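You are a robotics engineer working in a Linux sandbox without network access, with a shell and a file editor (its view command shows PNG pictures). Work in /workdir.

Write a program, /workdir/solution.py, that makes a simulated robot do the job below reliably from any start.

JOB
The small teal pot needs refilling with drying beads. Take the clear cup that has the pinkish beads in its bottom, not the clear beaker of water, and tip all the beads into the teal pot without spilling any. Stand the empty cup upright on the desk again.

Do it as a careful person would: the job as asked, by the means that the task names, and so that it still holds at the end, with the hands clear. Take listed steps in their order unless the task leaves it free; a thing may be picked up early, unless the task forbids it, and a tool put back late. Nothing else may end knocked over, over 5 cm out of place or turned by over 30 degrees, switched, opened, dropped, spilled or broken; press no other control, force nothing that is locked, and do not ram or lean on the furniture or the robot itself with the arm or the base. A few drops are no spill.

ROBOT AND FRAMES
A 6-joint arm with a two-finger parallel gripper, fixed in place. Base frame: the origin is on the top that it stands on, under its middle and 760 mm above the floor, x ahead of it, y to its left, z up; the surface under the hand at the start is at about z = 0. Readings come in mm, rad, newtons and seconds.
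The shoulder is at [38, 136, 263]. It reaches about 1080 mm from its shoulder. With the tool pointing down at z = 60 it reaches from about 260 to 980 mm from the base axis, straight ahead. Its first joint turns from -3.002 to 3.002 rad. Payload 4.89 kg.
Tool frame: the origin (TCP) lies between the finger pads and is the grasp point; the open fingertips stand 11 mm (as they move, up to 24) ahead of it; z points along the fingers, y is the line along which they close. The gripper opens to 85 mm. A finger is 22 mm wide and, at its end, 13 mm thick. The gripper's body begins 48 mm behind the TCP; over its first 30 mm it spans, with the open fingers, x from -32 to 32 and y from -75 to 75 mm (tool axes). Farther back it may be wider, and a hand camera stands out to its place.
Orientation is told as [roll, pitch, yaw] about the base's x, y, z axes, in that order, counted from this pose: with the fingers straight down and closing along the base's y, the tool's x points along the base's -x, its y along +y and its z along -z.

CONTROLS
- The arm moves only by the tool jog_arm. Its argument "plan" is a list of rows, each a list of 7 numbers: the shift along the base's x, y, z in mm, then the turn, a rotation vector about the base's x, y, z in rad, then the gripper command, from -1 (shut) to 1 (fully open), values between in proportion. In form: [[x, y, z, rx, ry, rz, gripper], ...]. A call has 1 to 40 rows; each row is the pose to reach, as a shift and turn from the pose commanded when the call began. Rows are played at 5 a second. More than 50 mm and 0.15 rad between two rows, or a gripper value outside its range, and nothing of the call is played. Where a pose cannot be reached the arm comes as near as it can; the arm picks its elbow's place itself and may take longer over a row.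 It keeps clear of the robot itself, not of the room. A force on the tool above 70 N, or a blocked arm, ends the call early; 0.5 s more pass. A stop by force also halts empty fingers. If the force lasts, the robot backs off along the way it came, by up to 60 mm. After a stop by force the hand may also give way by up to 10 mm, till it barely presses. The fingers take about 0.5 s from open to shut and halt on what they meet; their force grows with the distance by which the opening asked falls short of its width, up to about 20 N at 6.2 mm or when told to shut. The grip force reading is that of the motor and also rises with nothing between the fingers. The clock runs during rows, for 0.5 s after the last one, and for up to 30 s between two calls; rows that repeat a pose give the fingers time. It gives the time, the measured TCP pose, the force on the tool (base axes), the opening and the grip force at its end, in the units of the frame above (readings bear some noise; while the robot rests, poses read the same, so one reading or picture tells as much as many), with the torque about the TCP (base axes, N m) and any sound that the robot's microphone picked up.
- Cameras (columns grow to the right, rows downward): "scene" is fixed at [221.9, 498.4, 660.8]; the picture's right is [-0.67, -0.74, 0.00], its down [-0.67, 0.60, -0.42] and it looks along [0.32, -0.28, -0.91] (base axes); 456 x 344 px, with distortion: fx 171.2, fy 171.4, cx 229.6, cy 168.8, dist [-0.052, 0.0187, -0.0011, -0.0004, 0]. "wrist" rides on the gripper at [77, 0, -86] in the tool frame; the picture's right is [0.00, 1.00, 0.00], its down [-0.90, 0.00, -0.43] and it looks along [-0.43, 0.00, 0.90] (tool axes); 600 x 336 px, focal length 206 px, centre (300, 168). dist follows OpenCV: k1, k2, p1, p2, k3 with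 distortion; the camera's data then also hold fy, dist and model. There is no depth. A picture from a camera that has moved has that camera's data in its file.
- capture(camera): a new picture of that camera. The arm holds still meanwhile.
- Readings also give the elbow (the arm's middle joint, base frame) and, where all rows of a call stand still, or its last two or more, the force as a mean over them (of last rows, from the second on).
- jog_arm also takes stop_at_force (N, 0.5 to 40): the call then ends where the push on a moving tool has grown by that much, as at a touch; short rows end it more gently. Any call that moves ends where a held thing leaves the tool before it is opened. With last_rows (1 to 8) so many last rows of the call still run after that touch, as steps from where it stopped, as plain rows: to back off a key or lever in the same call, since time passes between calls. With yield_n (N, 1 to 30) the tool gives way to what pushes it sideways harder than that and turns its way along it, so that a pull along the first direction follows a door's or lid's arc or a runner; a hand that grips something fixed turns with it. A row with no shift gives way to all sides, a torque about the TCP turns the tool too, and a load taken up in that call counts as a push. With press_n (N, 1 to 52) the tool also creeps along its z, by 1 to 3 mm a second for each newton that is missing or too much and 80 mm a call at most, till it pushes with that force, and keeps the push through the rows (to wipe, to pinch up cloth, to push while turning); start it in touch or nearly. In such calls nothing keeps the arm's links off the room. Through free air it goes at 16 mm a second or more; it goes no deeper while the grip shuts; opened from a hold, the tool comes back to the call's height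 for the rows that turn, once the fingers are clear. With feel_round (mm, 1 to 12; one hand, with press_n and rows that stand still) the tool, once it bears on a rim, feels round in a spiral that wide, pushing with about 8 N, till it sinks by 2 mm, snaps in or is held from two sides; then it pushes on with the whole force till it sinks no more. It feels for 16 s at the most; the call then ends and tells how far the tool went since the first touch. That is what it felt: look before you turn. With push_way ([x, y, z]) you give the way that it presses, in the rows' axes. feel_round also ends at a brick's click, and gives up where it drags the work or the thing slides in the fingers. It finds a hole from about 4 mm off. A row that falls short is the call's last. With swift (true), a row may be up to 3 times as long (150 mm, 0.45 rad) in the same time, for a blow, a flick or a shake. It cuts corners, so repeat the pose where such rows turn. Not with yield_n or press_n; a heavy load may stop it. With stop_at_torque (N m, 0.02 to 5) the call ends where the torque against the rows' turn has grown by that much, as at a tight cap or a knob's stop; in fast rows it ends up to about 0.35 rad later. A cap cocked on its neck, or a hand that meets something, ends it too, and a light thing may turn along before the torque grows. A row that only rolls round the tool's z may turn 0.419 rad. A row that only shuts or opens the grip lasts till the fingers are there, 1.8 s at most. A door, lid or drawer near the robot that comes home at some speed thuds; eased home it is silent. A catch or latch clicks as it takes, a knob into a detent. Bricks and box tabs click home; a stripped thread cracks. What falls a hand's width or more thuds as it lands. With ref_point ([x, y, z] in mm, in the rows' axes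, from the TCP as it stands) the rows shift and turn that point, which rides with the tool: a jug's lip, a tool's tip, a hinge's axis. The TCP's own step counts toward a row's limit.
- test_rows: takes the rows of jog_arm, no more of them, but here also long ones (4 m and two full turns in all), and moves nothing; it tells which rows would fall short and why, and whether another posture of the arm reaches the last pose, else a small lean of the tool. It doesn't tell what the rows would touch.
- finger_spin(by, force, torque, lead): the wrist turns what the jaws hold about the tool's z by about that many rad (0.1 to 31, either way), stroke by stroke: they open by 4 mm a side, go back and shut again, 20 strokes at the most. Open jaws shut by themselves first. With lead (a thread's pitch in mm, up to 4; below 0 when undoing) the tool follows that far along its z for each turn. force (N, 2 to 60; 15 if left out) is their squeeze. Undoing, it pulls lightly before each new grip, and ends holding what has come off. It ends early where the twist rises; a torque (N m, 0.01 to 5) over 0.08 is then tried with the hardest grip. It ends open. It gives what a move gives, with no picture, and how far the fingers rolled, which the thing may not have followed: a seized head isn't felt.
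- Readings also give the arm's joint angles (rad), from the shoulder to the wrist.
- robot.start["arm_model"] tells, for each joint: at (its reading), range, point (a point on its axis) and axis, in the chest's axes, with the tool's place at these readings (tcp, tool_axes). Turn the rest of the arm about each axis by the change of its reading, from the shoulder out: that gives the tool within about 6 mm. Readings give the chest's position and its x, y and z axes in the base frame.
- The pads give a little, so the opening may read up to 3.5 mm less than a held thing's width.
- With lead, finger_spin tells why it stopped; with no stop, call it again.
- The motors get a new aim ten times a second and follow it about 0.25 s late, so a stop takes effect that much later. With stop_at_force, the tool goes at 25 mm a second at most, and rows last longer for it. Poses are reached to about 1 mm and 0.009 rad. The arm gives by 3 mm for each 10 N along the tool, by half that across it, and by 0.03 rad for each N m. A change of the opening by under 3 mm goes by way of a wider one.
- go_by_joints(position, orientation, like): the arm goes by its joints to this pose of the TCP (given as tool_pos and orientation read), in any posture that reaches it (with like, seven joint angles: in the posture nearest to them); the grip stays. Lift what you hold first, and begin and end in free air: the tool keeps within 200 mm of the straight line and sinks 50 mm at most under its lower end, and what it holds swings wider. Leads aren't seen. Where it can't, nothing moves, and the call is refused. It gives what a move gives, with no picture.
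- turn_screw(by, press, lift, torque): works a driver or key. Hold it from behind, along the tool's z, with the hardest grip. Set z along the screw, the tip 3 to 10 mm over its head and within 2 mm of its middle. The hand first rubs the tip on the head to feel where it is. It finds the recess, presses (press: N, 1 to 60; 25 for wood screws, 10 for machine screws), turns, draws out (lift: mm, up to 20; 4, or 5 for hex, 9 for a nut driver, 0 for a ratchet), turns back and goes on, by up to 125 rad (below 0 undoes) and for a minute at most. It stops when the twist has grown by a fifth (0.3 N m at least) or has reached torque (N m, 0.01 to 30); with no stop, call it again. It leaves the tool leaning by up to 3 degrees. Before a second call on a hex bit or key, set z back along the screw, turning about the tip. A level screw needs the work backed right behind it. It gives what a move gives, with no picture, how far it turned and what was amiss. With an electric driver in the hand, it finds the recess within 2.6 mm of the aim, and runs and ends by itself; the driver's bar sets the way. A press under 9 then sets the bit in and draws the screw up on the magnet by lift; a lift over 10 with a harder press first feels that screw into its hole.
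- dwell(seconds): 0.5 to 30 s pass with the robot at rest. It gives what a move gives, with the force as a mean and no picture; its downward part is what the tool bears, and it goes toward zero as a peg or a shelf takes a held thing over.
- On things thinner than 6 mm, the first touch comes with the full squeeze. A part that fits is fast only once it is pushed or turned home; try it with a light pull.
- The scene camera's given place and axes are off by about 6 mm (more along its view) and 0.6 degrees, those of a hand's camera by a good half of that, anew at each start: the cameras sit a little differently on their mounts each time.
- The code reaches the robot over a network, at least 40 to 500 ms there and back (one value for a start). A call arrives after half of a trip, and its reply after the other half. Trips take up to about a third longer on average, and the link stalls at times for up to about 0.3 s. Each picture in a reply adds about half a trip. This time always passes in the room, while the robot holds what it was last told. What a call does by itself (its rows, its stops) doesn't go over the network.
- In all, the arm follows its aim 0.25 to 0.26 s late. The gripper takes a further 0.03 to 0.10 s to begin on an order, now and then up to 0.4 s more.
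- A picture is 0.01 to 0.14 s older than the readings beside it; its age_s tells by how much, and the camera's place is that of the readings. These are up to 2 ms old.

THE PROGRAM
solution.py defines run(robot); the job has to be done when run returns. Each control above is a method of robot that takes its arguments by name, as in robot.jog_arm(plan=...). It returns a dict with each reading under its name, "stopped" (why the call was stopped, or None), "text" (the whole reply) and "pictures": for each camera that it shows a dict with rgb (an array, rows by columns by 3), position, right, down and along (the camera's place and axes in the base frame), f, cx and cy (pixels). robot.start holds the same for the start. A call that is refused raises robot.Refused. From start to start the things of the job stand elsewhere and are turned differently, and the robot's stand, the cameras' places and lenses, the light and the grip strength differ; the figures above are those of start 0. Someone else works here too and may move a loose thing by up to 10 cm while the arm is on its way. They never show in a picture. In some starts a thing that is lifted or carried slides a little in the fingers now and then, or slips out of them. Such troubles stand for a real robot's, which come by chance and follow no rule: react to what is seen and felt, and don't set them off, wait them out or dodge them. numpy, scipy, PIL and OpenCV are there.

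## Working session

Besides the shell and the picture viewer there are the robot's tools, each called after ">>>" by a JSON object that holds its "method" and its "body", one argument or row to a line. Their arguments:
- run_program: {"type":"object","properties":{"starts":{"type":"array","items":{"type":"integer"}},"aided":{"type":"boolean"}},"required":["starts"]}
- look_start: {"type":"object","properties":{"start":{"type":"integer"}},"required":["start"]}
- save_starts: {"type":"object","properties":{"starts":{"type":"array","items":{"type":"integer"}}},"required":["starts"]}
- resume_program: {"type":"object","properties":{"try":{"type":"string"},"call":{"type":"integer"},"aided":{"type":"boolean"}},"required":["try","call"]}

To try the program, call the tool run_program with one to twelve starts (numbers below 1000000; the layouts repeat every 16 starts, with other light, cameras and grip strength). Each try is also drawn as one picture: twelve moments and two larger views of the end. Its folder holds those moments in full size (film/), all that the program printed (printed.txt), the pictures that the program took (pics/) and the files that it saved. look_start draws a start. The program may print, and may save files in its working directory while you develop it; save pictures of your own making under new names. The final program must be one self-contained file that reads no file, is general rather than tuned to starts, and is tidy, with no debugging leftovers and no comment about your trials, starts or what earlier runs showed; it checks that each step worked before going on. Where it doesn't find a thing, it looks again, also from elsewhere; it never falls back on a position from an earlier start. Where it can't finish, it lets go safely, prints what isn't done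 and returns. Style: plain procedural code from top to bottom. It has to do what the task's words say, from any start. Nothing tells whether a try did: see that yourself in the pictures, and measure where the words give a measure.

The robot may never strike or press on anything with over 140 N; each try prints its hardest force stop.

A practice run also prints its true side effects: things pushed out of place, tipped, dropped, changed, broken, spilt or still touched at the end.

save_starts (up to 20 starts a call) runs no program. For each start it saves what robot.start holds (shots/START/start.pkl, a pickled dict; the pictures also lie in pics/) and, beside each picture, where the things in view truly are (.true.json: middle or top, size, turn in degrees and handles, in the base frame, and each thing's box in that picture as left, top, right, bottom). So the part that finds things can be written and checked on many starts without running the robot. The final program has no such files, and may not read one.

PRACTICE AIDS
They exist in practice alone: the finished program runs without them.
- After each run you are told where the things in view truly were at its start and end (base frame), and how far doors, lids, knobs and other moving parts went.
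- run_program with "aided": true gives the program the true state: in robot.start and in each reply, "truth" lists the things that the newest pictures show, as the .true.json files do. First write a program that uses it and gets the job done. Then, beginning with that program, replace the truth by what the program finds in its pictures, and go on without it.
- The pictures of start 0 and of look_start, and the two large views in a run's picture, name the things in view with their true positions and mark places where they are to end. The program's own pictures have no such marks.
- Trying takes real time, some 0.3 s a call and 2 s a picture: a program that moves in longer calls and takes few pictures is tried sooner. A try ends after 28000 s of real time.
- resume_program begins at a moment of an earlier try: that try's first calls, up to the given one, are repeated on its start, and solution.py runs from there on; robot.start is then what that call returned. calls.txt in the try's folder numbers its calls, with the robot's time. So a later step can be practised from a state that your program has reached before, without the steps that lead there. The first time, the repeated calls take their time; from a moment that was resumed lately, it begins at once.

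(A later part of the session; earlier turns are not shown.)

```bash
cd /workdir; cat src/30_plan.py src/40_view.py
```

```text
# ---------------------------------------------------------------- planning the grasp and the pour

GRIP_WIDTH = 64.5
GRASPS = ((6, 66.0), (14, 60.0), (22, 57.0), (30, 57.0), (38, 57.0), (46, 57.0))     # the fingers' slope and height
LIFT = 70.0
TILT_HOVER, TILT_READY, TILT_FLOW, TILT_FULL = np.radians([25, 60, 92, 124])
TILTS = np.radians([60, 72, 84, 95, 105, 115, 124])
LIP_SHORT = 9.0         # the lip stays this far short of the pot's middle
LIP_GAP = 10.0          # and at least this far above its rim
NEAR_POT, NEAR_CUP = 25.0, 35.0


def facing(heading, slope):
    """Tool axes with the fingers pointing along heading, slope below the level, and the camera on top."""
    slope = np.asarray(slope, float)[..., None]
    z = np.cos(slope) * level(heading) - np.sin(slope) * UP
    x = np.sin(slope) * level(heading) + np.cos(slope) * UP
    return np.stack([x, np.cross(z, x), z], -1)


def hold_for(degrees, height):
    """The pose of the cup's foot in the tool frame after a grasp; the cup's x points away from the hand."""
    axes = facing(0.0, np.radians(degrees)).T
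    return -height * axes[:, 2], axes


def tool_balls(hold):
    return hand_balls(85.0) if hold is None else np.vstack([hand_balls(GRIP_WIDTH), cup_balls(hold)])


def approach(cup, hold, heading):
    """The tool's places from above and behind a standing cup down to this hold on it, and the tool's axes."""
    back, rise = np.array([[45, 62], [33, 41], [20, 20], [10, 8], [0, 0]], float).T[..., None]
    axes = turn(UP, heading) @ hold[1].T
    at_cup = np.r_[cup[:2], 0] - axes @ hold[0]
    return at_cup[..., None, :] - back * level(heading)[..., None, :] + rise * UP, axes


def grasp_options(room, hold):
    """The sides from which the open hand can come to this hold on the cup, or leave it; the best first."""
    headings = np.radians(np.arange(0, 360, 7.5))
    places, axes = approach(room.cup, hold, headings)
    joints = joints_for(places, axes[:, None])
    lifted = joints_for(places[:, -1] + LIFT * UP, axes)
    gaps = np.minimum(clearance(room, joints, tool_balls(None), near_pot=5, near_cup=NEAR_CUP).min(-1),
                      clearance(changed(room, cup=None), lifted, tool_balls(hold)))
    gaps[~(np.ptp(joints, axis=1).max(-1) < 1.0)] = -np.inf
    scores = np.minimum(gaps, AMPLE) + 0.1 * np.minimum(gaps, 2 * AMPLE) - 6 * strain(joints).max(-1)
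    return [SimpleNamespace(score=scores[i], gap=gaps[i], hold=hold, heading=headings[i], above=joints[i, 0],
                            lifted=lifted[i]) for i in np.argsort(-scores) if gaps[i] > LEAST]


def changed(original, **changes):
    return SimpleNamespace(**{**vars(original), **changes})


def pour_pose(pot, hold, direction, side, extra, tilt):
    """The tool's pose with the cup tilted towards direction and its lip over the pot; the arguments broadcast.

    side says where on the rim the lip is, counted from the point opposite the hand; extra raises the lip.
    """
    direction, side, extra, tilt = np.broadcast_arrays(direction, side, extra, tilt)
    cup_axes = turn(level(direction + np.pi / 2), tilt) @ turn(UP, direction - side)
    lip_in_cup = CUP_RIM * level(side) + CUP_HEIGHT * UP
    foot_drop = np.maximum(0, CUP_HEIGHT * np.cos(tilt) + (CUP_FOOT - CUP_RIM) * np.sin(tilt))
    lip = np.r_[pot[:2], POT_HEIGHT + LIP_GAP] - LIP_SHORT * level(direction) + (foot_drop + extra)[..., None] * UP
    axes = cup_axes @ hold[1].T
    foot = lip - np.einsum("...ij,...j->...i", cup_axes, lip_in_cup)
    return foot - axes @ hold[0], axes


def pour_options(room, hold):
    """Ways to pour from a cup held so, the best first."""
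    grids = np.meshgrid(np.radians(np.arange(0, 360, 10)), np.radians(np.arange(-90, 91, 15)), [0.0, 7.0, 15.0, 24.0])
    direction, side, extra = (grid.ravel() for grid in grids)
    joints = joints_for(*pour_pose(room.pot, hold, direction[:, None], side[:, None], extra[:, None], TILTS))
    gaps = np.where(np.abs(np.diff(joints, axis=1)).max((1, 2)) < 0.8, np.inf, -np.inf)
    balls, room = tool_balls(hold), changed(room, cup=None)
    for step in reversed(range(len(TILTS))):
        alive = gaps > LEAST
        place, axes, _ = chain(joints[alive, step])
        over_pot = vessel_gap(placed(balls, place, axes), room.pot, POT_FOOT, POT_RIM, POT_HEIGHT) - balls[:, 3]
        gap = clearance(room, joints[alive, step], balls, near_pot=NEAR_POT)
        gaps[alive] = np.minimum(gaps[alive], np.where(over_pot.min(-1) > 6.0, gap, -np.inf))
    scores = np.minimum(gaps, 22) + 0.15 * np.minimum(gaps, AMPLE) - 0.4 * extra - 3 * np.abs(side)
    scores -= 6 * strain(joints).max(-1)
    return [SimpleNamespace(score=scores[i], gap=gaps[i], way=(direction[i], side[i], extra[i]), ready=joints[i, 0])
            for i in np.argsort(-scores) if gaps[i] > LEAST]


def roomy_near(room, hold, place, axes, shifts, near):
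    """Joint angles for the first of the shifted poses that has room and needs no great swing from near, or None."""
    joints = joints_for(place + shifts, axes)
    good = (clearance(room, joints, tool_balls(hold)) > 18) & (np.abs(joints - near).max(1) < 1.3)
    return joints[np.argmax(good)] if good.any() else None


def swing(a, b):
    """A cost for the joints' travel between two postures."""
    return np.abs(a - b) @ [1.0, 1.0, 1.0, 1.0, 1.0, 1.5]


def pair_score(option, other_gap, a, b):
    """How good an option is, given the travel that it needs; the tighter of two clearances counts extra."""
    return option.score - 0.7 * max(0, 18 - min(option.gap, other_gap)) - 1.5 * swing(a, b)


def first_routed(room, choices):
    """Of (option, start, goal, hold), the first option whose route is clear, or None; near repeats are skipped."""
    tried = []
    for option, start, goal, hold in choices:
        if len(tried) < 6 and all(swing(start, a) + swing(goal, b) > 1.5 for a, b in tried):
            if find_route(changed(room, cup=None), start, goal, tool_balls(hold), hold) is not None:
                return option
            tried.append((start, goal))
    return None


def plan_grasp(room):
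    """The best grasp from which the cup can be carried to a clear pour, or None."""
    pairs = []
    for degrees, height in GRASPS:
        hold = hold_for(degrees, height)
        grasps = grasp_options(room, hold)
        pours = pour_options(room, hold)[:150] if grasps else []
        pairs += [(grasp.score + pair_score(pour, grasp.gap, grasp.lifted, pour.ready) - 0.1 * abs(degrees - 26),
                   grasp, pour) for grasp in grasps for pour in pours]
    pairs.sort(key=lambda pair: -pair[0])
    return first_routed(room, ((grasp, grasp.lifted, pour.ready, grasp.hold) for _, grasp, pour in pairs[:3000]))


def plan_pour(room, hold, joints):
    """The best pour that can be reached from these joint angles, or None."""
    pours = sorted(pour_options(room, hold), key=lambda pour: -pair_score(pour, AMPLE, joints, pour.ready))
    return first_routed(room, ((pour, joints, pour.ready, hold) for pour in pours))


def plan_release(room, hold, joints):
    """The best way to stand the cup at room.cup that can be reached from these joint angles, or None."""
    ways = sorted(grasp_options(room, hold), key=lambda way: -pair_score(way, AMPLE, joints, way.lifted))
    return first_routed(room, ((way, joints, way.lifted, hold) for way in ways))

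# ---------------------------------------------------------------- pictures

def balanced(rgb):
    """The picture with its greys made neutral and its light surfaces scaled to about 1."""
    rgb = rgb.astype(np.float32)
    pixels = rgb[::3, ::3].reshape(-1, 3)
    top, low = pixels.max(1), pixels.min(1)
    plain = (top - low < 0.22 * top) & (top > 30)
    white = np.percentile(top[plain], 85) if plain.any() else 200.0
    greys = pixels[plain & (top > 0.6 * white) & (top < 250)]
    cast = np.median(greys / greys.mean(1, keepdims=True), 0) if len(greys) > 50 else np.ones(3)
    return (rgb / (cast * white)).astype(np.float32)


def camera_pose(view, mount):
    """The camera's place and its axes as rows, corrected by the mount's shift and turn in the tool frame."""
    axes = view.tool[1]
    return view.given[0] + axes @ mount[:3], view.given[1] @ Rotation.from_rotvec(axes @ mount[3:]).as_matrix().T


def project(view, points):
    """The columns and rows at which points show; far outside the picture for points behind the camera."""
    local = (points - view.eye) @ view.frame.T
    pixels = view.centre + view.focal * local[..., :2] / np.maximum(local[..., 2:], 1.0)
    return np.where(local[..., 2:] > 10, pixels, -1e4)


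def rays(view, pixels):
    return np.concatenate([(pixels - view.centre) / view.focal, np.ones_like(pixels[..., :1])], -1) @ view.frame


def on_plane(view, pixels, height):
    """The points at that height which show at these pixels."""
    directions = rays(view, pixels)
    return view.eye + directions * (height - view.eye[2]) / np.minimum(directions[..., 2:], -1e-3)


def sample(image, pixels):
    """The image's values at pixels; 0 outside it."""
    flat = pixels.reshape(-1, 2).astype(np.float32)
    flat = np.pad(flat, ((0, -len(flat) % 512), (0, 0))).reshape(-1, 512, 2)
    values = cv2.remap(image, flat, None, cv2.INTER_LINEAR).reshape((-1,) + image.shape[2:])
    return values[:pixels.size // 2].reshape(pixels.shape[:-1] + image.shape[2:])


def from_above(view, image, corner, shape, step, height):
    """The image laid on a level plane, as an array by x and y."""
    plane = np.column_stack([[0, step, 0], [step, 0, 0], np.r_[corner[:2], height] - view.eye])
    lens = np.array([[view.focal, 0, view.centre[0]], [0, view.focal, view.centre[1]], [0, 0, 1]])
    warp = lens @ view.frame @ plane
    laid = cv2.warpPerspective(image, warp, shape[::-1], flags=cv2.INTER_LINEAR | cv2.WARP_INVERSE_MAP)
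    laid[warp[2, 0] * np.arange(shape[1]) + warp[2, 1] * np.arange(shape[0])[:, None] + warp[2, 2] < 10] = 0
    return laid


def unhidden(view, bodies):
    """1 where the picture is not covered by these convex bodies, each given by points on it, else 0."""
    free = np.zeros(view.rgb.shape[:2], np.uint8)
    free[2:-38, 2:-2] = 1           # the palm fills the lowest rows
    for pixels in project(view, bodies):
        if pixels.min() > -1e4:
            cv2.fillConvexPoly(free, cv2.convexHull(np.rint(pixels).astype(np.int32)), 0)
    return cv2.erode(free, np.ones((5, 5), np.uint8)).astype(np.float32)


def ball_skins(centres, radii):
    return centres[:, None] + 1.1 * radii[:, None, None] * unit(np.random.default_rng(0).normal(size=(120, 3)))


def make_view(picture, reading, mount, hold=None):
    """A wrist picture with its camera and the colour maps that the finders use."""
    rgb = balanced(picture["rgb"])
    view = SimpleNamespace(rgb=rgb, tool=tool_pose(reading), focal=float(picture["f"]),
                           centre=np.array([picture["cx"], picture["cy"]]) - 0.5,
                           given=(np.array(picture["position"], float),
                                  np.array([picture["right"], picture["down"], picture["along"]], float)))
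    view.eye, view.frame = camera_pose(view, mount)
    fingers = hand_balls(reading["grip_width"])[4:]
    view.past_fingers = view.past_hand = unhidden(view, ball_skins(placed(fingers, *view.tool), fingers[:, 3]))
    if hold is not None:
        cup = ball_skins(placed(cup_balls(hold), *view.tool), cup_balls(hold)[:, 3])
        view.past_hand = view.past_fingers * unhidden(view, cup.reshape(1, -1, 3))
    view.free = view.past_hand * unhidden(view, ball_skins(*link_balls(chain(joints_of(reading))[2][:3])))
    red, green, blue = cv2.split(cv2.GaussianBlur(rgb, (0, 0), 0.6))
    view.grey = (red + green + blue) / 3
    view.teal = np.clip((np.minimum(green, 1.15 * blue) - red) / (np.maximum(green, blue) + 0.06) / 0.5, 0, 1)
    view.teal *= np.clip((1.3 * green - blue) / (0.2 * green + 0.01), 0, 1)
    view.orange = np.clip(((red - green) / (red + 0.08) - 0.15) / 0.2, 0, 1)
    view.orange *= np.clip((green - blue) / (red + 0.08) / 0.1, 0, 1)
    tint = cv2.GaussianBlur((green - red) / (view.grey + 0.02), (0, 0), 2.0)
    view.wall = ((tint > 0.025) & (tint < 0.25) & (view.grey < 0.7)).astype(np.float32)
    view.floor = ((tint < -0.08) & (blue > 0.6 * green) & (view.grey < 0.7)).astype(np.float32)
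    return view
```

```bash
cd /workdir; cat src/45_find.py src/50_map.py
```

```text
# ---------------------------------------------------------------- finding the cup and the pot

AROUND = level(np.arange(60) * np.pi / 30)
RIM_INSIDE, RIM_LINE = 31.8, 33.2       # the radii of the inner edge and the middle of the cup's white rim
BEAD_LEVEL = 10.0
BOTTOM = np.array([(x, y, 0) for x in range(-24, 25) for y in range(-24, 25) if np.hypot(x, y) < 24])


def edge_width(view, point, least):
    """How far beside an edge to sample, in mm."""
    return max(least, 1.7 * np.linalg.norm(point - view.eye) / view.focal)


def seen_mean(values, free):
    """The mean over the unhidden samples, shrunk where fewer than two thirds are."""
    return (values * free).sum(-1) / np.maximum(free.sum(-1), free.shape[-1] * 2 / 3)


def rim_score(view, centres, spokes=AROUND):
    """How well a bright ring of the cup's size shows about these rim centres: 1 at best."""
    width = edge_width(view, centres.reshape(-1, 3).mean(0), 2.6)
    inner, ring, outer = (project(view, centres[..., None, :] + (RIM_LINE + k * width) * spokes) for k in (-1, 0, 1))
    bright = sample(view.grey, ring)
    steps = [(bright - side) / (bright + side + 0.05) for side in (sample(view.grey, inner), sample(view.grey, outer))]
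    values = 0.7 * np.tanh(steps[0] / 0.07) + 0.3 * np.tanh(np.maximum(steps[1], -0.01) / 0.07)
    return seen_mean(values, sample(view.free, ring))


def pot_score(view, centres):
    """How well the teal outline of a pot shows about these rim centres: 1 at best."""
    width = edge_width(view, centres.reshape(-1, 3).mean(0), 2.0)
    shrink = 1 - POT_HEIGHT / view.eye[2]
    towards_foot = ((1 - shrink) * (view.eye - centres) * [1, 1, 0])[..., None, :]
    on_foot = (towards_foot * AROUND).sum(-1, keepdims=True) + shrink * POT_FOOT > POT_RIM
    outline = centres[..., None, :] + np.where(on_foot, towards_foot + shrink * POT_FOOT * AROUND, POT_RIM * AROUND)
    inner, outer = (project(view, outline + k * width * AROUND) for k in (-1, 1))
    return seen_mean(sample(view.teal, inner) - sample(view.teal, outer),
                     sample(view.free, inner) * sample(view.free, outer))


VESSELS = {"cup": (rim_score, CUP_HEIGHT), "pot": (pot_score, POT_HEIGHT)}


def locate(view, name, guess, span):
    """The vessel's place within span of the guess as this view shows it, and how well it shows."""
    score, height = VESSELS[name]
    best = np.r_[guess[:2], height]
    coarse = edge_width(view, best, 2.5) * 0.6
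    for reach, step in ((span, coarse), (coarse, 0.3)):
        offsets = np.arange(-int(reach / step), int(reach / step) + 1) * step
        centres = best + np.stack(np.meshgrid(offsets, offsets, [0.0]), -1).reshape(-1, 3)
        scores = score(view, centres)
        best = centres[np.argmax(scores)]
    return best[:2], float(scores.max())


def shown_share(view, name, place):
    """The part of the vessel's rim that the view shows."""
    return float(sample(view.free, project(view, np.r_[place[:2], VESSELS[name][1]] + POT_RIM * AROUND)).mean())


def bead_share(view, name, place):
    """The part of a vessel's bottom seen through its mouth that has the beads' colour, and how much of it shows."""
    spots = np.r_[place[:2], BEAD_LEVEL] + BOTTOM
    pixels = project(view, spots)
    at_mouth = np.linalg.norm(on_plane(view, pixels, VESSELS[name][1])[:, :2] - place[:2], axis=1)
    shown = sample(view.free, pixels) * (at_mouth < RIM_LINE - 3)
    return float((sample(view.orange, pixels) * shown).sum() / max(shown.sum(), 1)), float(shown.mean())


def search(views, name):
    """The place of the cup with the beads or of the teal pot on which the views agree best, or None."""
    colour, height, areas = ("orange", BEAD_LEVEL, (120, 3000)) if name == "cup" else ("teal", 45.0, (1500, 9000))
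    guesses = []
    for view in views:
        patches = cv2.morphologyEx((getattr(view, colour) * view.free > 0.4).astype(np.uint8), cv2.MORPH_CLOSE,
                                   np.ones((3, 3), np.uint8))
        _, _, stats, middles = cv2.connectedComponentsWithStats(patches)
        for area, guess in zip(stats[1:, 4], on_plane(view, middles[1:], height)):
            scale = (guess - view.eye) @ view.frame[2] / view.focal
            if areas[0] < area * scale ** 2 < areas[1] and np.linalg.norm(guess - SHOULDER) < 1100:
                place, score = locate(view, name, guess, 22.0)
                if score > 0.4 and (name == "pot" or bead_share(view, name, place)[0] > 0.2):
                    guesses.append(place)
    best, most = None, 0.0
    for guess in guesses:
        if best is None or np.linalg.norm(guess - best) > 6:
            scores = [locate(view, name, guess, 10.0)[1] for view in views if shown_share(view, name, guess) > 0.55]
            support = sum(scores) - 0.36 * len(scores)
            if support > most:
                best, most = guess, support
    return best


def find_hold(view, hold):
    """The cup's pose in the fingers as its rim shows it, starting from the last known one; and how well it shows."""
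    view = changed(view, free=view.past_fingers)
    place, axes = view.tool

    def moved(change):
        spin = Rotation.from_rotvec([change[3], change[4], 0.0]).as_matrix()
        return spin @ hold[0] + change[:3], spin @ hold[1]

    def scores(change, shifts):
        foot, cup_axes = moved(change)
        return rim_score(view, place + (foot + CUP_HEIGHT * cup_axes[:, 2] + shifts) @ axes.T, AROUND @ (axes @ cup_axes).T)

    steps = np.arange(-24, 25, 1.5)
    shifts = np.stack(np.meshgrid(steps, [-1.5, 0, 1.5], steps), -1).reshape(-1, 3)
    starts = []
    for pitch in np.radians(np.arange(-24, 25, 6)):
        values = scores([0, 0, 0, 0, pitch], shifts) - 0.002 * np.linalg.norm(shifts, axis=1) - 0.1 * abs(pitch)
        starts.append((values.max(), np.r_[shifts[np.argmax(values)], 0, pitch]))
    change = max(starts, key=lambda start: start[0])[1]

    # Refine on the rim's inner edge, spoke by spoke.
    across = np.arange(-2.4, 2.41, 0.1)
    for _ in range(3):
        foot, cup_axes = moved(change)
        spokes, centre = AROUND @ (axes @ cup_axes).T, place + axes @ (foot + CUP_HEIGHT * cup_axes[:, 2])
        pixels = project(view, centre + (RIM_INSIDE + across[:, None, None]) * spokes)
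        profiles = sample(view.grey, pixels)
        rise = profiles[10:] - profiles[:-10]
        good = np.flatnonzero((rise.max(0) > 0.03) & (sample(view.free, pixels).min(0) > 0.9))
        marks = pixels[5 + rise.argmax(0)[good], good]

        def misfit(trial):
            foot, cup_axes = moved(trial)
            normal, sights = axes @ cup_axes[:, 2], rays(view, marks)
            middle = place + axes @ foot + CUP_HEIGHT * normal - view.eye
            radii = np.linalg.norm(sights * (middle @ normal / (sights @ normal))[:, None] - middle, axis=1)
            return np.r_[(radii - RIM_INSIDE) / 0.4, trial / [8, 1.5, 8, 0.03, 0.12]]

        change = optimize.least_squares(misfit, change, loss="soft_l1", x_scale=[1, 1, 1, 0.02, 0.02]).x
    return moved(change), float(scores(change, np.zeros((1, 3)))[0])


def find_wall(views):
    """The wall as (normal, offset), from the desk's edge that has grey-green and no floor behind it; or None."""
    edges = []
    for view in views:
        down, right = np.gradient(np.log(cv2.GaussianBlur(view.grey, (0, 0), 1.3) + 0.03))
        rows, columns = np.nonzero(np.hypot(down, right) * view.free > 0.015)
        pixels = np.column_stack([columns, rows]).astype(float)
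        tangents = np.column_stack([down[rows, columns], -right[rows, columns]])
        at = on_plane(view, pixels, 0.0)
        darker = unit(np.cross(UP, on_plane(view, pixels + tangents, 0.0) - at) + 1e-9)
        before, behind = np.split(project(view, at[:, None] + darker[:, None] * np.c_[[-24, -12, 14, 35, 70, 120]]),
                                  [2], axis=1)
        on_desk = (sample(view.grey * (1 - view.wall), before) > 0.25).all(1) & (np.linalg.norm(at, axis=1) < 1200)
        backing = (sample(view.wall, behind).mean(1) > 0.7) - 3.0 * (sample(view.floor, behind).mean(1) > 0.7)
        weights = backing * np.minimum(np.linalg.norm(tangents, axis=1), 0.05)
        edges.append(np.column_stack([at, darker, weights])[on_desk & (backing != 0)])
    at, darker, weights = np.split(np.concatenate(edges), [3, 6], axis=1)
    best, most = None, 0.0
    for normal in level(np.radians(np.arange(0, 360, 0.5))):
        votes = np.histogram(at @ normal, np.arange(300, 1200), weights=weights[:, 0] * (darker @ normal > 0.97))[0]
        votes = ndimage.gaussian_filter1d(np.maximum(votes, 0), 4.0) + ndimage.gaussian_filter1d(np.minimum(votes, 0), 12.0)
        if votes.max() > most:
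            best, most = (normal, 300.5 + np.argmax(votes)), votes.max()
    if best is None:
        return None
    on_it = at[(np.abs(at @ best[0] - best[1]) < 8) & (darker @ best[0] > 0.97)]
    return best if len(np.unique(np.rint(on_it @ np.cross(best[0], UP) / 10))) >= 18 else None


def calibrate(views, places):
    """Correct the camera's mount so that all views agree on the vessels; give the mount and the vessels' places."""
    names = list(places)
    sightings = []
    for view in views:
        for index, name in enumerate(names):
            if shown_share(view, name, places[name]) > 0.85:
                place, score = locate(view, name, places[name], 11.0)
                if score > 0.4:
                    sightings.append((view, index, project(view, np.r_[place, VESSELS[name][1]])))

    def misfit(unknowns):
        errors = [unknowns[:3] / 6.0, unknowns[3:6] / 0.01]
        for view, index, pixel in sightings:
            view.eye, view.frame = camera_pose(view, unknowns[:6])
            point = np.r_[unknowns[6 + 2 * index:8 + 2 * index], VESSELS[names[index]][1]]
            errors.append((project(view, point) - pixel) / 0.6)
        return np.concatenate(errors)

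    first = np.r_[np.zeros(6), np.concatenate([places[name][:2] for name in names])]
    scale = np.r_[1, 1, 1, 0.003, 0.003, 0.003, np.ones(2 * len(names))]
    fit = optimize.least_squares(misfit, first, loss="cauchy", x_scale=scale).x
    for view in views:
        view.eye, view.frame = camera_pose(view, fit[:6])
    return fit[:6], {name: fit[6 + 2 * index:8 + 2 * index] for index, name in enumerate(names)}



# ---------------------------------------------------------------- mapping what else stands on the desk

SWEEP_STEP = CELL / 2
SWEEP_HEIGHTS = np.arange(0.0, TALLEST_THING + 1, 5.0)


def detail(view):
    """The picture's fine detail, evened out in strength, and where it is of use."""
    shade = np.log(view.rgb.mean(2) + 0.06)
    fine = cv2.GaussianBlur(shade, (0, 0), 0.9) - cv2.GaussianBlur(shade, (0, 0), 2.4)
    free = cv2.erode(view.free, np.ones((7, 7), np.uint8))
    return np.dstack([free * fine / np.sqrt(cv2.GaussianBlur(fine ** 2, (0, 0), 3.0) + 0.012 ** 2), free])


def agreement(views, corner, shape):
    """For each height and place, how well the views' detail agrees there and how many views show it."""
    details = [detail(view) for view in views]
    scores, counts = [], []
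    for height in SWEEP_HEIGHTS:
        laid = np.array([from_above(view, image, corner, shape, SWEEP_STEP, height) for view, image in zip(views, details)])
        count = laid[..., 1].sum(0)
        alike = cv2.GaussianBlur(laid[..., 0].sum(0) ** 2 - (laid[..., 0] ** 2).sum(0), (0, 0), 1.6)
        scores.append(alike / np.maximum(cv2.GaussianBlur(count * (count - 1), (0, 0), 1.6), 12))
        counts.append(count)
    return np.array(scores), np.array(counts)


def surface_votes(views, scores, corner):
    """For each height and place, the number of views whose line of sight finds its best agreement there."""
    votes = np.zeros(scores.shape, np.float32)
    for view in views:
        pixels = 2.0 * np.argwhere(view.free[::2, ::2] > 0)[:, ::-1]
        directions = rays(view, pixels)
        slant = (directions[:, :2] / np.minimum(directions[:, 2:], -1e-3)).astype(np.float32)
        best, cells = np.zeros(len(pixels), np.float32), np.zeros((len(pixels), 3), int)
        for layer, height in enumerate(SWEEP_HEIGHTS):
            at = (view.eye[:2] - corner[:2] + slant * (height - view.eye[2])) / SWEEP_STEP
            score = sample(scores[layer], at[:, ::-1])
            better = score > best
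            best[better], cells[better, 0], cells[better, 1:] = score[better], layer, np.rint(at[better])
        hit = np.zeros(scores.shape, bool)
        hit[tuple(np.clip(cells[best > 0.2], 0, np.array(scores.shape) - 1).T)] = True
        votes += ndimage.maximum_filter(hit, (3, 3, 3))
    return votes


def dark_places(views, corner, shape):
    """Where most views show something nearly black at the desk's level."""
    laid = np.array([from_above(view, np.dstack([(view.rgb.max(2) < 0.36) * view.free, view.free]), corner, shape,
                                SWEEP_STEP, 0.0) for view in views]).sum(0)
    return ndimage.binary_opening(laid[..., 0] > 0.7 * laid[..., 1], iterations=3)


def height_map(views, corner, shape):
    """The height of what stands on each cell of the desk, from where the views agree. Unseen cells count as full."""
    shape = 2 * shape[0], 2 * shape[1]
    scores, counts = agreement(views, corner, shape)
    solid = (scores > 0.25) & (surface_votes(views, scores, corner) >= np.maximum(3, 0.55 * counts))
    parts, _ = ndimage.label(solid)
    solid &= (np.bincount(parts.ravel()) >= 150)[parts]
    heights = (solid * SWEEP_HEIGHTS[:, None, None]).max(0)
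    # Black things show little detail: their footprints take the height of the parts that do show.
    dark = ndimage.binary_dilation(dark_places(views, corner, shape), iterations=2)
    for step in range(26):
        neighbours = ndimage.generate_binary_structure(2, 1 + step % 2)
        heights = np.maximum(heights, dark * ndimage.grey_dilation(heights * dark * (heights > 60), footprint=neighbours))
    for height in SWEEP_HEIGHTS[2:]:
        heights = np.maximum(heights, height * ndimage.binary_fill_holes(heights >= height))
    heights[(counts[-4] < 3) & (ndimage.maximum_filter(heights, 13) > 105)] = TALLEST_THING
    heights[counts[len(counts) // 3] < 4] = TALLEST_THING
    return heights[::2, ::2]
```

```bash
cd /workdir; cat src/60_move.py src/70_look.py src/80_job.py dev/x6.py
```

```text
# ---------------------------------------------------------------- moving

NO_ROUTE = "no clear route"


def tool_pose(reading):
    axes = Rotation.from_euler("xyz", reading["orientation"]).as_matrix() @ FINGERS_DOWN
    return np.array(reading["tool_pos"], float), axes


def joints_of(reading):
    return np.delete(np.array(reading["joint angles"], float), 2)


def angle_between(a, b):
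    return Rotation.from_matrix(b @ np.swapaxes(a, -1, -2)).magnitude()


def play(job, places, axes, **options):
    """Play tool poses as rows, in as many calls as it takes; tell why the arm stopped early, or None."""
    done = 0
    while done < len(places):
        shifts = places[done:done + 40] - job.aim[0]
        turns = Rotation.from_matrix(axes[done:done + 40] @ job.aim[1].T).as_rotvec()
        too_far = np.flatnonzero(np.linalg.norm(turns, axis=1) > 2.2)
        count = max(1, too_far[0]) if len(too_far) else len(shifts)
        rows = np.column_stack([shifts, turns, np.full(len(shifts), job.grip)])[:count]
        job.reading = job.robot.jog_arm(plan=rows.tolist(), **options)
        done += count
        job.aim = places[done - 1], axes[done - 1]
        place, facing_now = tool_pose(job.reading)
        astray = np.linalg.norm(place - job.aim[0]) > 10 or angle_between(facing_now, job.aim[1]) > 0.06
        if job.reading["stopped"] or astray:
            job.aim = place, facing_now
        if job.hold is not None and job.reading["grip_width"] < GRIP_WIDTH - 14:
            raise Slipped
        if job.reading["stopped"] or astray:
            return job.reading["stopped"] or "the arm fell short of its aim"
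    return None


def glide(job, places, axes, speed, spin, rest=1, **options):
    """Move along closely spaced poses, starting and ending gently; speed and spin are the most for one row."""
    places, axes = np.vstack([job.aim[0], places]), np.concatenate([job.aim[1][None], axes])
    turns = Rotation.from_matrix(axes[1:] @ np.swapaxes(axes[:-1], 1, 2)).as_rotvec()
    steps = np.maximum(np.linalg.norm(np.diff(places, axis=0), axis=1) / speed, np.linalg.norm(turns, axis=1) / spin)
    along = np.r_[0, np.cumsum(steps + 1e-6)]
    count = int(along[-1]) + 3
    pace = np.minimum(1, np.minimum(np.arange(1, count + 1), np.arange(count, 0, -1)) / 3)
    at = np.r_[np.cumsum(pace) / pace.sum(), np.ones(rest)] * along[-1]
    index = np.clip(np.searchsorted(along, at) - 1, 0, len(steps) - 1)
    share = ((at - along[index]) / np.diff(along)[index])[:, None]
    return play(job, places[index] + share * (places[index + 1] - places[index]),
                Rotation.from_rotvec(share * turns[index]).as_matrix() @ axes[index], **options)


def glide_to(job, place, axes, speed=15.0, **options):
    return glide(job, place[None], axes[None], speed, 0.06, **options)


def expect(problem):
    """Give up if a move in free air did not end where it should."""
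    if problem is not None:
        raise GiveUp(f"a move could not be made ({problem})")


def travel(job, goal):
    """Go to the goal's joint angles by a clear route; tell what stopped the arm, or None."""
    if swing(joints_of(job.reading), goal) < 0.06:
        return None
    path = find_route(job.room, joints_of(job.reading), goal, tool_balls(job.hold), job.hold)
    if path is None:
        return NO_ROUTE
    places, axes, _ = chain(path[1:])
    return glide(job, places, axes, *((32.0, 0.11) if job.hold is None else (22.0, 0.09)))


def set_grip(job, grip):
    """Open or shut the fingers where the hand is."""
    job.grip = grip
    job.reading = job.robot.jog_arm(plan=[[0.0] * 6 + [grip]] * 4)


# ---------------------------------------------------------------- looking round

RING_RADIUS, RING_HEIGHT, RING_STEP = 395.0, 315.0, 0.4
WORK_REACH = 400.0          # the desk is mapped this far round the cup and the pot


def look(job):
    """Take a picture with the wrist camera."""
    picture = job.robot.capture(camera="wrist")["pictures"]["wrist"]
    job.views.append(make_view(picture, job.reading, job.mount, job.hold))
    return job.views[-1]


def look_round(job):
    """Swing the hand round close to the robot, over the tallest things, till the wall and a vessel have been seen."""
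    azimuths = azimuth_of(job.aim[0]) + np.arange(-48, 49) * RING_STEP / 8
    radii = RING_RADIUS + np.arange(0, 300, 12.0)
    places = np.r_[SHOULDER[:2], RING_HEIGHT] + radii[:, None, None] * level(azimuths)
    clear = clearance(job.room, joints_for(places, FINGERS_DOWN), hand_balls(85.0)) > 12
    ring = places[clear.argmax(0), np.arange(len(azimuths))]
    stops = [k for k in range(0, len(azimuths), 8) if clear[:3, k].any() and abs(azimuths[k]) < 2.0]
    here, middle = 48, azimuths[48]
    if clear[:, here].any():
        expect(glide_to(job, ring[here], FINGERS_DOWN, speed=30.0))
    while stops:
        stop = min(stops, key=lambda k: abs(azimuths[k] - middle) + 0.5 * abs(azimuths[k] - azimuths[here]))
        stops.remove(stop)
        if stop != here:
            arc = ring[here:stop + 1] if stop > here else ring[stop:here + 1][::-1]
            expect(glide(job, arc, np.array([FINGERS_DOWN] * len(arc)), 30.0, 0.1))
            here = stop
        look(job)
        found = [place for place in (search(job.views, name) for name in VESSELS) if place is not None]
        middle = np.mean([azimuth_of(place) for place in found]) - 0.2 if found else azimuths[48] + 0.8
        if found and all(abs(azimuths[k] - middle) > 1.5 * RING_STEP for k in stops):
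            wall = find_wall(job.views)
            if wall is not None and all(place @ wall[0][:2] < wall[1] for place in found):
                return wall, found[0]
    raise GiveUp("I saw no desk with the cup or the pot on it")


def spots_round(job, places, reach, heights):
    """Points over the desk round these places, and weights that fall off at about that reach."""
    steps = np.arange(-1.5 * reach, 1.5 * reach + np.ptp(places, axis=0).max(), 45.0)
    points = np.stack(np.meshgrid(*(low + steps for low in np.min(places, 0)), heights), -1).reshape(-1, 3)
    weights = np.exp(-(np.linalg.norm(points[:, None, :2] - places, axis=-1).min(1) / reach) ** 4)
    keep = (weights > 0.02) & (points @ job.room.wall[0] < job.room.wall[1])
    return points[keep], weights[keep]


def choose_viewpoints(job, targets, weights, count, earlier, steep=0.35, heights=(390, 570)):
    """Clear postures that show the weighted targets from many sides, adding to the earlier views.

    Only lines of sight that fall by more than steep for each unit of their length count.
    """
    view, chance = job.views[-1], np.random.default_rng(len(job.views))
    eye_in_tool, frame_in_tool = (view.eye - view.tool[0]) @ view.tool[1], view.frame @ view.tool[1]
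    eyes = targets[chance.choice(len(targets), 6000, p=weights / weights.sum())]
    eyes = eyes + chance.normal(0, 25 if steep > 0.95 else 70, (6000, 3))
    eyes[:, 2] = chance.uniform(*heights, 6000)
    headings, share = chance.uniform(-np.pi, np.pi, 6000), chance.random(6000)
    if job.hold is None:
        axes = facing(headings, 0.7 + 0.83 * share)
    else:
        axes = turn(level(headings + np.pi / 2), 0.6 * share) @ turn(UP, headings) @ job.hold[1].T
    joints = joints_for(eyes - axes @ eye_in_tool, axes)
    easy = (strain(joints) == 0) & (joints[:, 1] > -0.5) & (np.abs(joints[:, 4] - np.pi / 2) < 1.0)
    usable = np.flatnonzero(easy & (clearance(job.room, joints, tool_balls(job.hold)) > 19))[:900]
    cameras = [changed(view, eye=eyes[i], frame=frame_in_tool @ axes[i].T) for i in usable]
    sights = unit(targets - eyes[usable, None])
    shown = np.array([sample(view.past_hand, project(camera, targets)) for camera in cameras])
    shown = shown.reshape(sights.shape[:2]) * (-sights[..., 2] > steep)
    worth = shown * weights * (-sights[..., 2] - 0.3) * (1 - 0.012 * swing(joints[usable], joints_of(job.reading)))[:, None]
    novelty, times = np.ones_like(worth), np.zeros(len(targets))

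    def count_in(eye, seen):
        apart = np.linalg.norm(sights - unit(targets - eye), axis=-1)
        np.minimum(novelty, np.where(seen > 0.5, apart / 0.35, 1), out=novelty)
        np.add(times, seen, out=times)

    for old in earlier:
        count_in(old.eye, sample(old.free, project(old, targets)) * (unit(old.eye - targets)[:, 2] > steep))
    chosen = []
    while len(chosen) < min(count, len(usable)):
        best = int(np.argmax((worth * novelty) @ 0.72 ** times))
        count_in(eyes[usable[best]], shown[best])
        chosen.append(joints[usable[best]])
    return chosen


def visit(job, goals):
    """Take a picture in each of these postures that can be reached, the nearest first; give the views."""
    views = []
    while goals:
        problem = travel(job, goals.pop(int(np.argmin(swing(np.array(goals), joints_of(job.reading))))))
        if problem != NO_ROUTE:
            expect(problem)
            views.append(look(job))
    return views


def seek(job, name, near, views):
    """Find a vessel in these views, or else by looking down on the desk ever farther round a place."""
    views = list(views)
    for reach in np.arange(130.0, 500.0, 30.0):
        place = search(views, name)
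        if place is not None:
            return place
        spots = spots_round(job, [near[:2]], reach, [0.0])
        views += visit(job, choose_viewpoints(job, *spots, 1, views, steep=0.9 if name == "cup" else 0.6))
    raise GiveUp(f"I could not find the {name}")


def confirm(job, name):
    """Look whether the vessel still stands where it was seen; if not, find it anew. Either way, note its place."""
    view, old = look(job), getattr(job.room, name)
    place, score = locate(view, name, old, 8.0)
    if score < 0.42 or np.linalg.norm(place - old) > 6:
        place = seek(job, name, old, [view])
    setattr(job.room, name, place)
    return np.linalg.norm(place - old) < 6


def survey(job):
    """Find the wall, the cup and the pot, correct the camera's mount, and map what stands round them."""
    room = job.room
    room.wall, near = look_round(job)
    places = {name: seek(job, name, near, job.views) for name in VESSELS}
    both = np.array(list(places.values()))
    visit(job, choose_viewpoints(job, *spots_round(job, both, 290.0, [0.0, 110.0, 270.0]), 14, job.views))
    job.mount, places = calibrate(job.views, places)
    room.wall = find_wall(job.views) or room.wall
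    room.corner = np.r_[both.min(0) - WORK_REACH, 0.0]
    heights = height_map(job.views, room.corner, ((np.ptp(both, axis=0) + 2 * WORK_REACH) / CELL).astype(int))
    cells = room.corner[:2] + CELL * np.moveaxis(np.indices(heights.shape), 0, -1)
    for place in places.values():
        heights[np.linalg.norm(cells - place, axis=-1) < POT_RIM + 11] = 0
    room.heights, room.field = heights, distance_field(heights)
    room.cup, room.pot = places["cup"], places["pot"]


# ---------------------------------------------------------------- the steps of the job

def hover_over_cup(job):
    """Bring the open hand above the cup, following it if it has been moved; give the grasp."""
    for _ in range(5):
        grasp = plan_grasp(job.room)
        if grasp is None:
            raise GiveUp("there is no room to take the cup and pour from it")
        shifts = np.array([rise * UP - back * level(grasp.heading) - away * job.room.wall[0]
                           for away in (0, 30, 60) for rise in (110, 70) for back in (50, 0)])
        high = roomy_near(job.room, None, *chain(grasp.above)[:2], shifts, grasp.above)
        for goal in [grasp.above] if high is None else [high, grasp.above]:
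            expect(travel(job, goal))
            if not confirm(job, "cup"):
                break
        else:
            expect(travel(job, grasp.above))
            return grasp
    raise GiveUp("the cup does not stay in its place")


def check_hold(job):
    """Look how the cup sits in the fingers."""
    hold, score = find_hold(look(job), job.hold)
    if score > 0.7:
        job.hold = hold
    return score > 0.7


def back_out(job, heading):
    """Open the fingers and leave the cup the way the hand came to it."""
    job.hold = None
    set_grip(job, OPEN)
    places = approach(np.zeros(2), (np.zeros(3), np.eye(3)), heading)[0][::-1] + job.aim[0]
    expect(glide(job, places, np.array([job.aim[1]] * len(places)), 10.0, 0.06))


def pick_up(job):
    """Take the cup and lift it."""
    for _ in range(3):
        grasp = hover_over_cup(job)
        places, axes = approach(job.room.cup, grasp.hold, grasp.heading)
        if glide(job, places, np.array([axes] * len(places)), 5.0, 0.03, stop_at_force=10.0) is not None:
            expect(glide_to(job, places[0], axes))
            continue
        set_grip(job, SHUT)
        if abs(job.reading["grip_width"] - GRIP_WIDTH) < 5:
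            job.hold, job.stand, job.room.cup = grasp.hold, job.room.cup, None
            expect(glide_to(job, places[-1] + LIFT * UP, axes, speed=12.0))
            check_hold(job)
            return
        back_out(job, grasp.heading)
    raise GiveUp("I could not get hold of the cup")


def line_up(job):
    """Carry the cup to the pot, following the pot if it has been moved, till it is ready to pour; give the way."""
    for _ in range(5):
        pour = plan_pour(job.room, job.hold, joints_of(job.reading))
        if pour is not None:
            shifts = np.c_[[15, 15, 50, 50]] * UP - np.c_[[20, 60, 60, 130]] * job.room.wall[0]
            hover = roomy_near(job.room, job.hold, *pour_pose(job.room.pot, job.hold, *pour.way, TILT_HOVER), shifts,
                               pour.ready)
            if hover is not None and travel(job, hover) is None and check_hold(job):
                pour = plan_pour(job.room, job.hold, joints_of(job.reading))
        if pour is None:
            return None
        expect(travel(job, pour.ready))
        if confirm(job, "pot"):
            expect(travel(job, pour.ready))
            return pour.way
    raise GiveUp("the pot does not stay in its place")


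def tip(job, way):
    """Tip the cup slowly about its lip, let the beads run out, and bring it back."""
    for start, end, spin, rest in ((TILT_READY, TILT_FLOW, 0.05, 0), (TILT_FLOW, TILT_FULL, 0.014, 8),
                                   (TILT_FULL, TILT_READY, 0.07, 1)):
        poses = pour_pose(job.room.pot, job.hold, *way, np.linspace(start, end, 30))
        expect(glide(job, *poses, 12.0, spin, rest))


def put_down(job):
    """Stand the cup upright where it stood, or on the bare desk near by, and take the hand away."""
    for shift in (0.0, 40.0, 80.0, 120.0):
        room = changed(job.room, cup=job.stand + shift * unit(job.room.pot - job.stand))
        way = plan_release(room, job.hold, joints_of(job.reading))
        if way is not None:
            break
    else:
        raise GiveUp("there is no room to stand the cup")
    expect(travel(job, way.lifted))
    check_hold(job)
    places, axes = approach(room.cup, job.hold, way.heading)
    expect(glide_to(job, places[-1] + 14 * UP, axes, speed=12.0))
    if glide_to(job, places[-1] - 14 * UP, axes, speed=2.0, stop_at_force=3.0) is None:
        raise GiveUp("the cup did not meet the desk")
    job.room.cup = room.cup
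    back_out(job, way.heading)


def beads_in(job, name):
    """Look straight down into a vessel; give the share of its bottom that beads cover, or None if it is not seen."""
    place = getattr(job.room, name)
    spots = np.concatenate([np.r_[place, height] + 30 * AROUND[::5] for height in (0.0, CUP_HEIGHT)])
    for top in (300, 380, 460):
        for view in visit(job, choose_viewpoints(job, spots, np.ones(len(spots)), 1, [], 0.96, (top - 70, top))):
            place, score = locate(view, name, place, 12.0)
            share, shown = bead_share(view, name, place)
            if score > 0.4 and shown > 0.9:
                setattr(job.room, name, place)
                return share
    return None


def recover(job):
    """After the cup has left the fingers: rise, open the hand and find the cup again."""
    near = job.aim[0][:2]
    job.hold = None
    expect(glide_to(job, job.aim[0] + 50 * UP, job.aim[1]))
    set_grip(job, OPEN)
    job.room.cup = seek(job, "cup", near, [look(job)])


def let_go(job):
    """Stand a held cup on the desk if that can be done, and lift the hand clear."""
    try:
        if job.hold is not None:
            put_down(job)
    except (GiveUp, Slipped, job.robot.Refused) as reason:
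        print(f"The cup could not be put back: {reason}.")


def run(robot):
    job = SimpleNamespace(robot=robot, reading=robot.start, aim=tool_pose(robot.start), grip=OPEN, hold=None,
                          mount=np.zeros(6), room=SimpleNamespace(field=None, wall=None, cup=None, pot=None))
    job.views = [make_view(robot.start["pictures"]["wrist"], robot.start, job.mount)]
    try:
        survey(job)
        for _ in range(4):
            try:
                pick_up(job)
                way = line_up(job)
                if way is not None:
                    tip(job, way)
                put_down(job)
            except Slipped:
                recover(job)
            left = beads_in(job, "cup")
            if left is None:
                raise GiveUp("I do not see the cup standing upright")
            if left < 0.008:
                break
        else:
            raise GiveUp("there are still beads in the cup")
        if (beads_in(job, "pot") or 0) < 0.2:
            raise GiveUp("I do not see the beads in the pot")
        print("The beads are in the pot and the empty cup stands upright.")
    except (GiveUp, robot.Refused) as reason:
        let_go(job)
        print(f"Not done: {reason}.")


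# ---- development wrapper
import pickle, time as _time, sys as _sys
_log=[];_trace=[];_job=[]
def _note(*a): _trace.append(' '.join(str(np.round(x,2).tolist()) if isinstance(x,(np.ndarray,float,np.floating)) else str(x) for x in a))
class _Spy:
    def __init__(s,r): s.r=r;s.start=r.start;s.Refused=r.Refused;s.last=r.start;_log.append(('start',r.start))
    def capture(s,**k):
        c=s.r.capture(**k);f=_sys._getframe(2).f_code.co_name;_log.append((f,{**s.last,**c}))
        T={t['name'][-3:]:np.array(t['centre']).round().tolist()+[t.get('tilt')] for t in c.get('truth',[]) if 'desiccant' in t['name']}
        _note('  pic',len(_log)-1,f,T);return c
    def jog_arm(s,**k):
        s.last=r=s.r.jog_arm(**k)
        _note('  jog',len(k['plan']),r['time_s'],np.round(r['tool_pos']),'w',r['grip_width'],'f',np.array(r['ft_force']),r['stopped'] or '',[ (a,b) for a,b in r.items() if 'press' in a or 'leant' in a or 'reach' in a or 'sound' in a] or '');return r
    def __getattr__(s,n): return getattr(s.r,n)
def _wrap(name,show):
    f=globals()[name]
    def g(*a,**k):
        t=_time.process_time();r=f(*a,**k);_note(name,f'[{_time.process_time()-t:.0f}s]',*show(a,r));return r
    globals()[name]=g
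_D=np.degrees
_wrap('plan_grasp',lambda a,r:[None] if r is None else ['slope',_D(np.arcsin(-r.hold[1][2,2])),'head',_D(r.heading),'gap',r.gap])
_wrap('plan_release',lambda a,r:[None] if r is None else ['head',_D(r.heading),'gap',r.gap])
_wrap('plan_pour',lambda a,r:[None] if r is None else ['dir,side',_D(r.way[:2]),'extra',r.way[2],'gap',r.gap])
_wrap('find_hold',lambda a,r:[r[0][0]+85*r[0][1][:,2],'slope',_D(np.arcsin(-r[0][1][2,2])),'score',r[1]])
_wrap('confirm',lambda a,r:[a[1],r,getattr(a[0].room,a[1])])
_wrap('seek',lambda a,r:[a[1],r])
_wrap('beads_in',lambda a,r:[a[1],r])
_wrap('survey',lambda a,r:[_job.append(a[0]),a[0].room.cup,a[0].room.pot,a[0].room.wall[0],a[0].room.wall[1],len(a[0].views)])
_run=run
def run(robot):
    spy=_Spy(robot)
    try: _run(spy)
    finally:
        for k,v in spy.last.items():
            if 'press' in k or 'leant' in k: print(k,v)
        open('trace.txt','w').write('\n'.join(_trace)+'\n')
        pickle.dump(_log,open('log.pkl','wb'))
        if _job: pickle.dump({k:v for k,v in vars(_job[0].room).items() if k!='field'}|{'mount':_job[0].mount},open('room.pkl','wb'))
```

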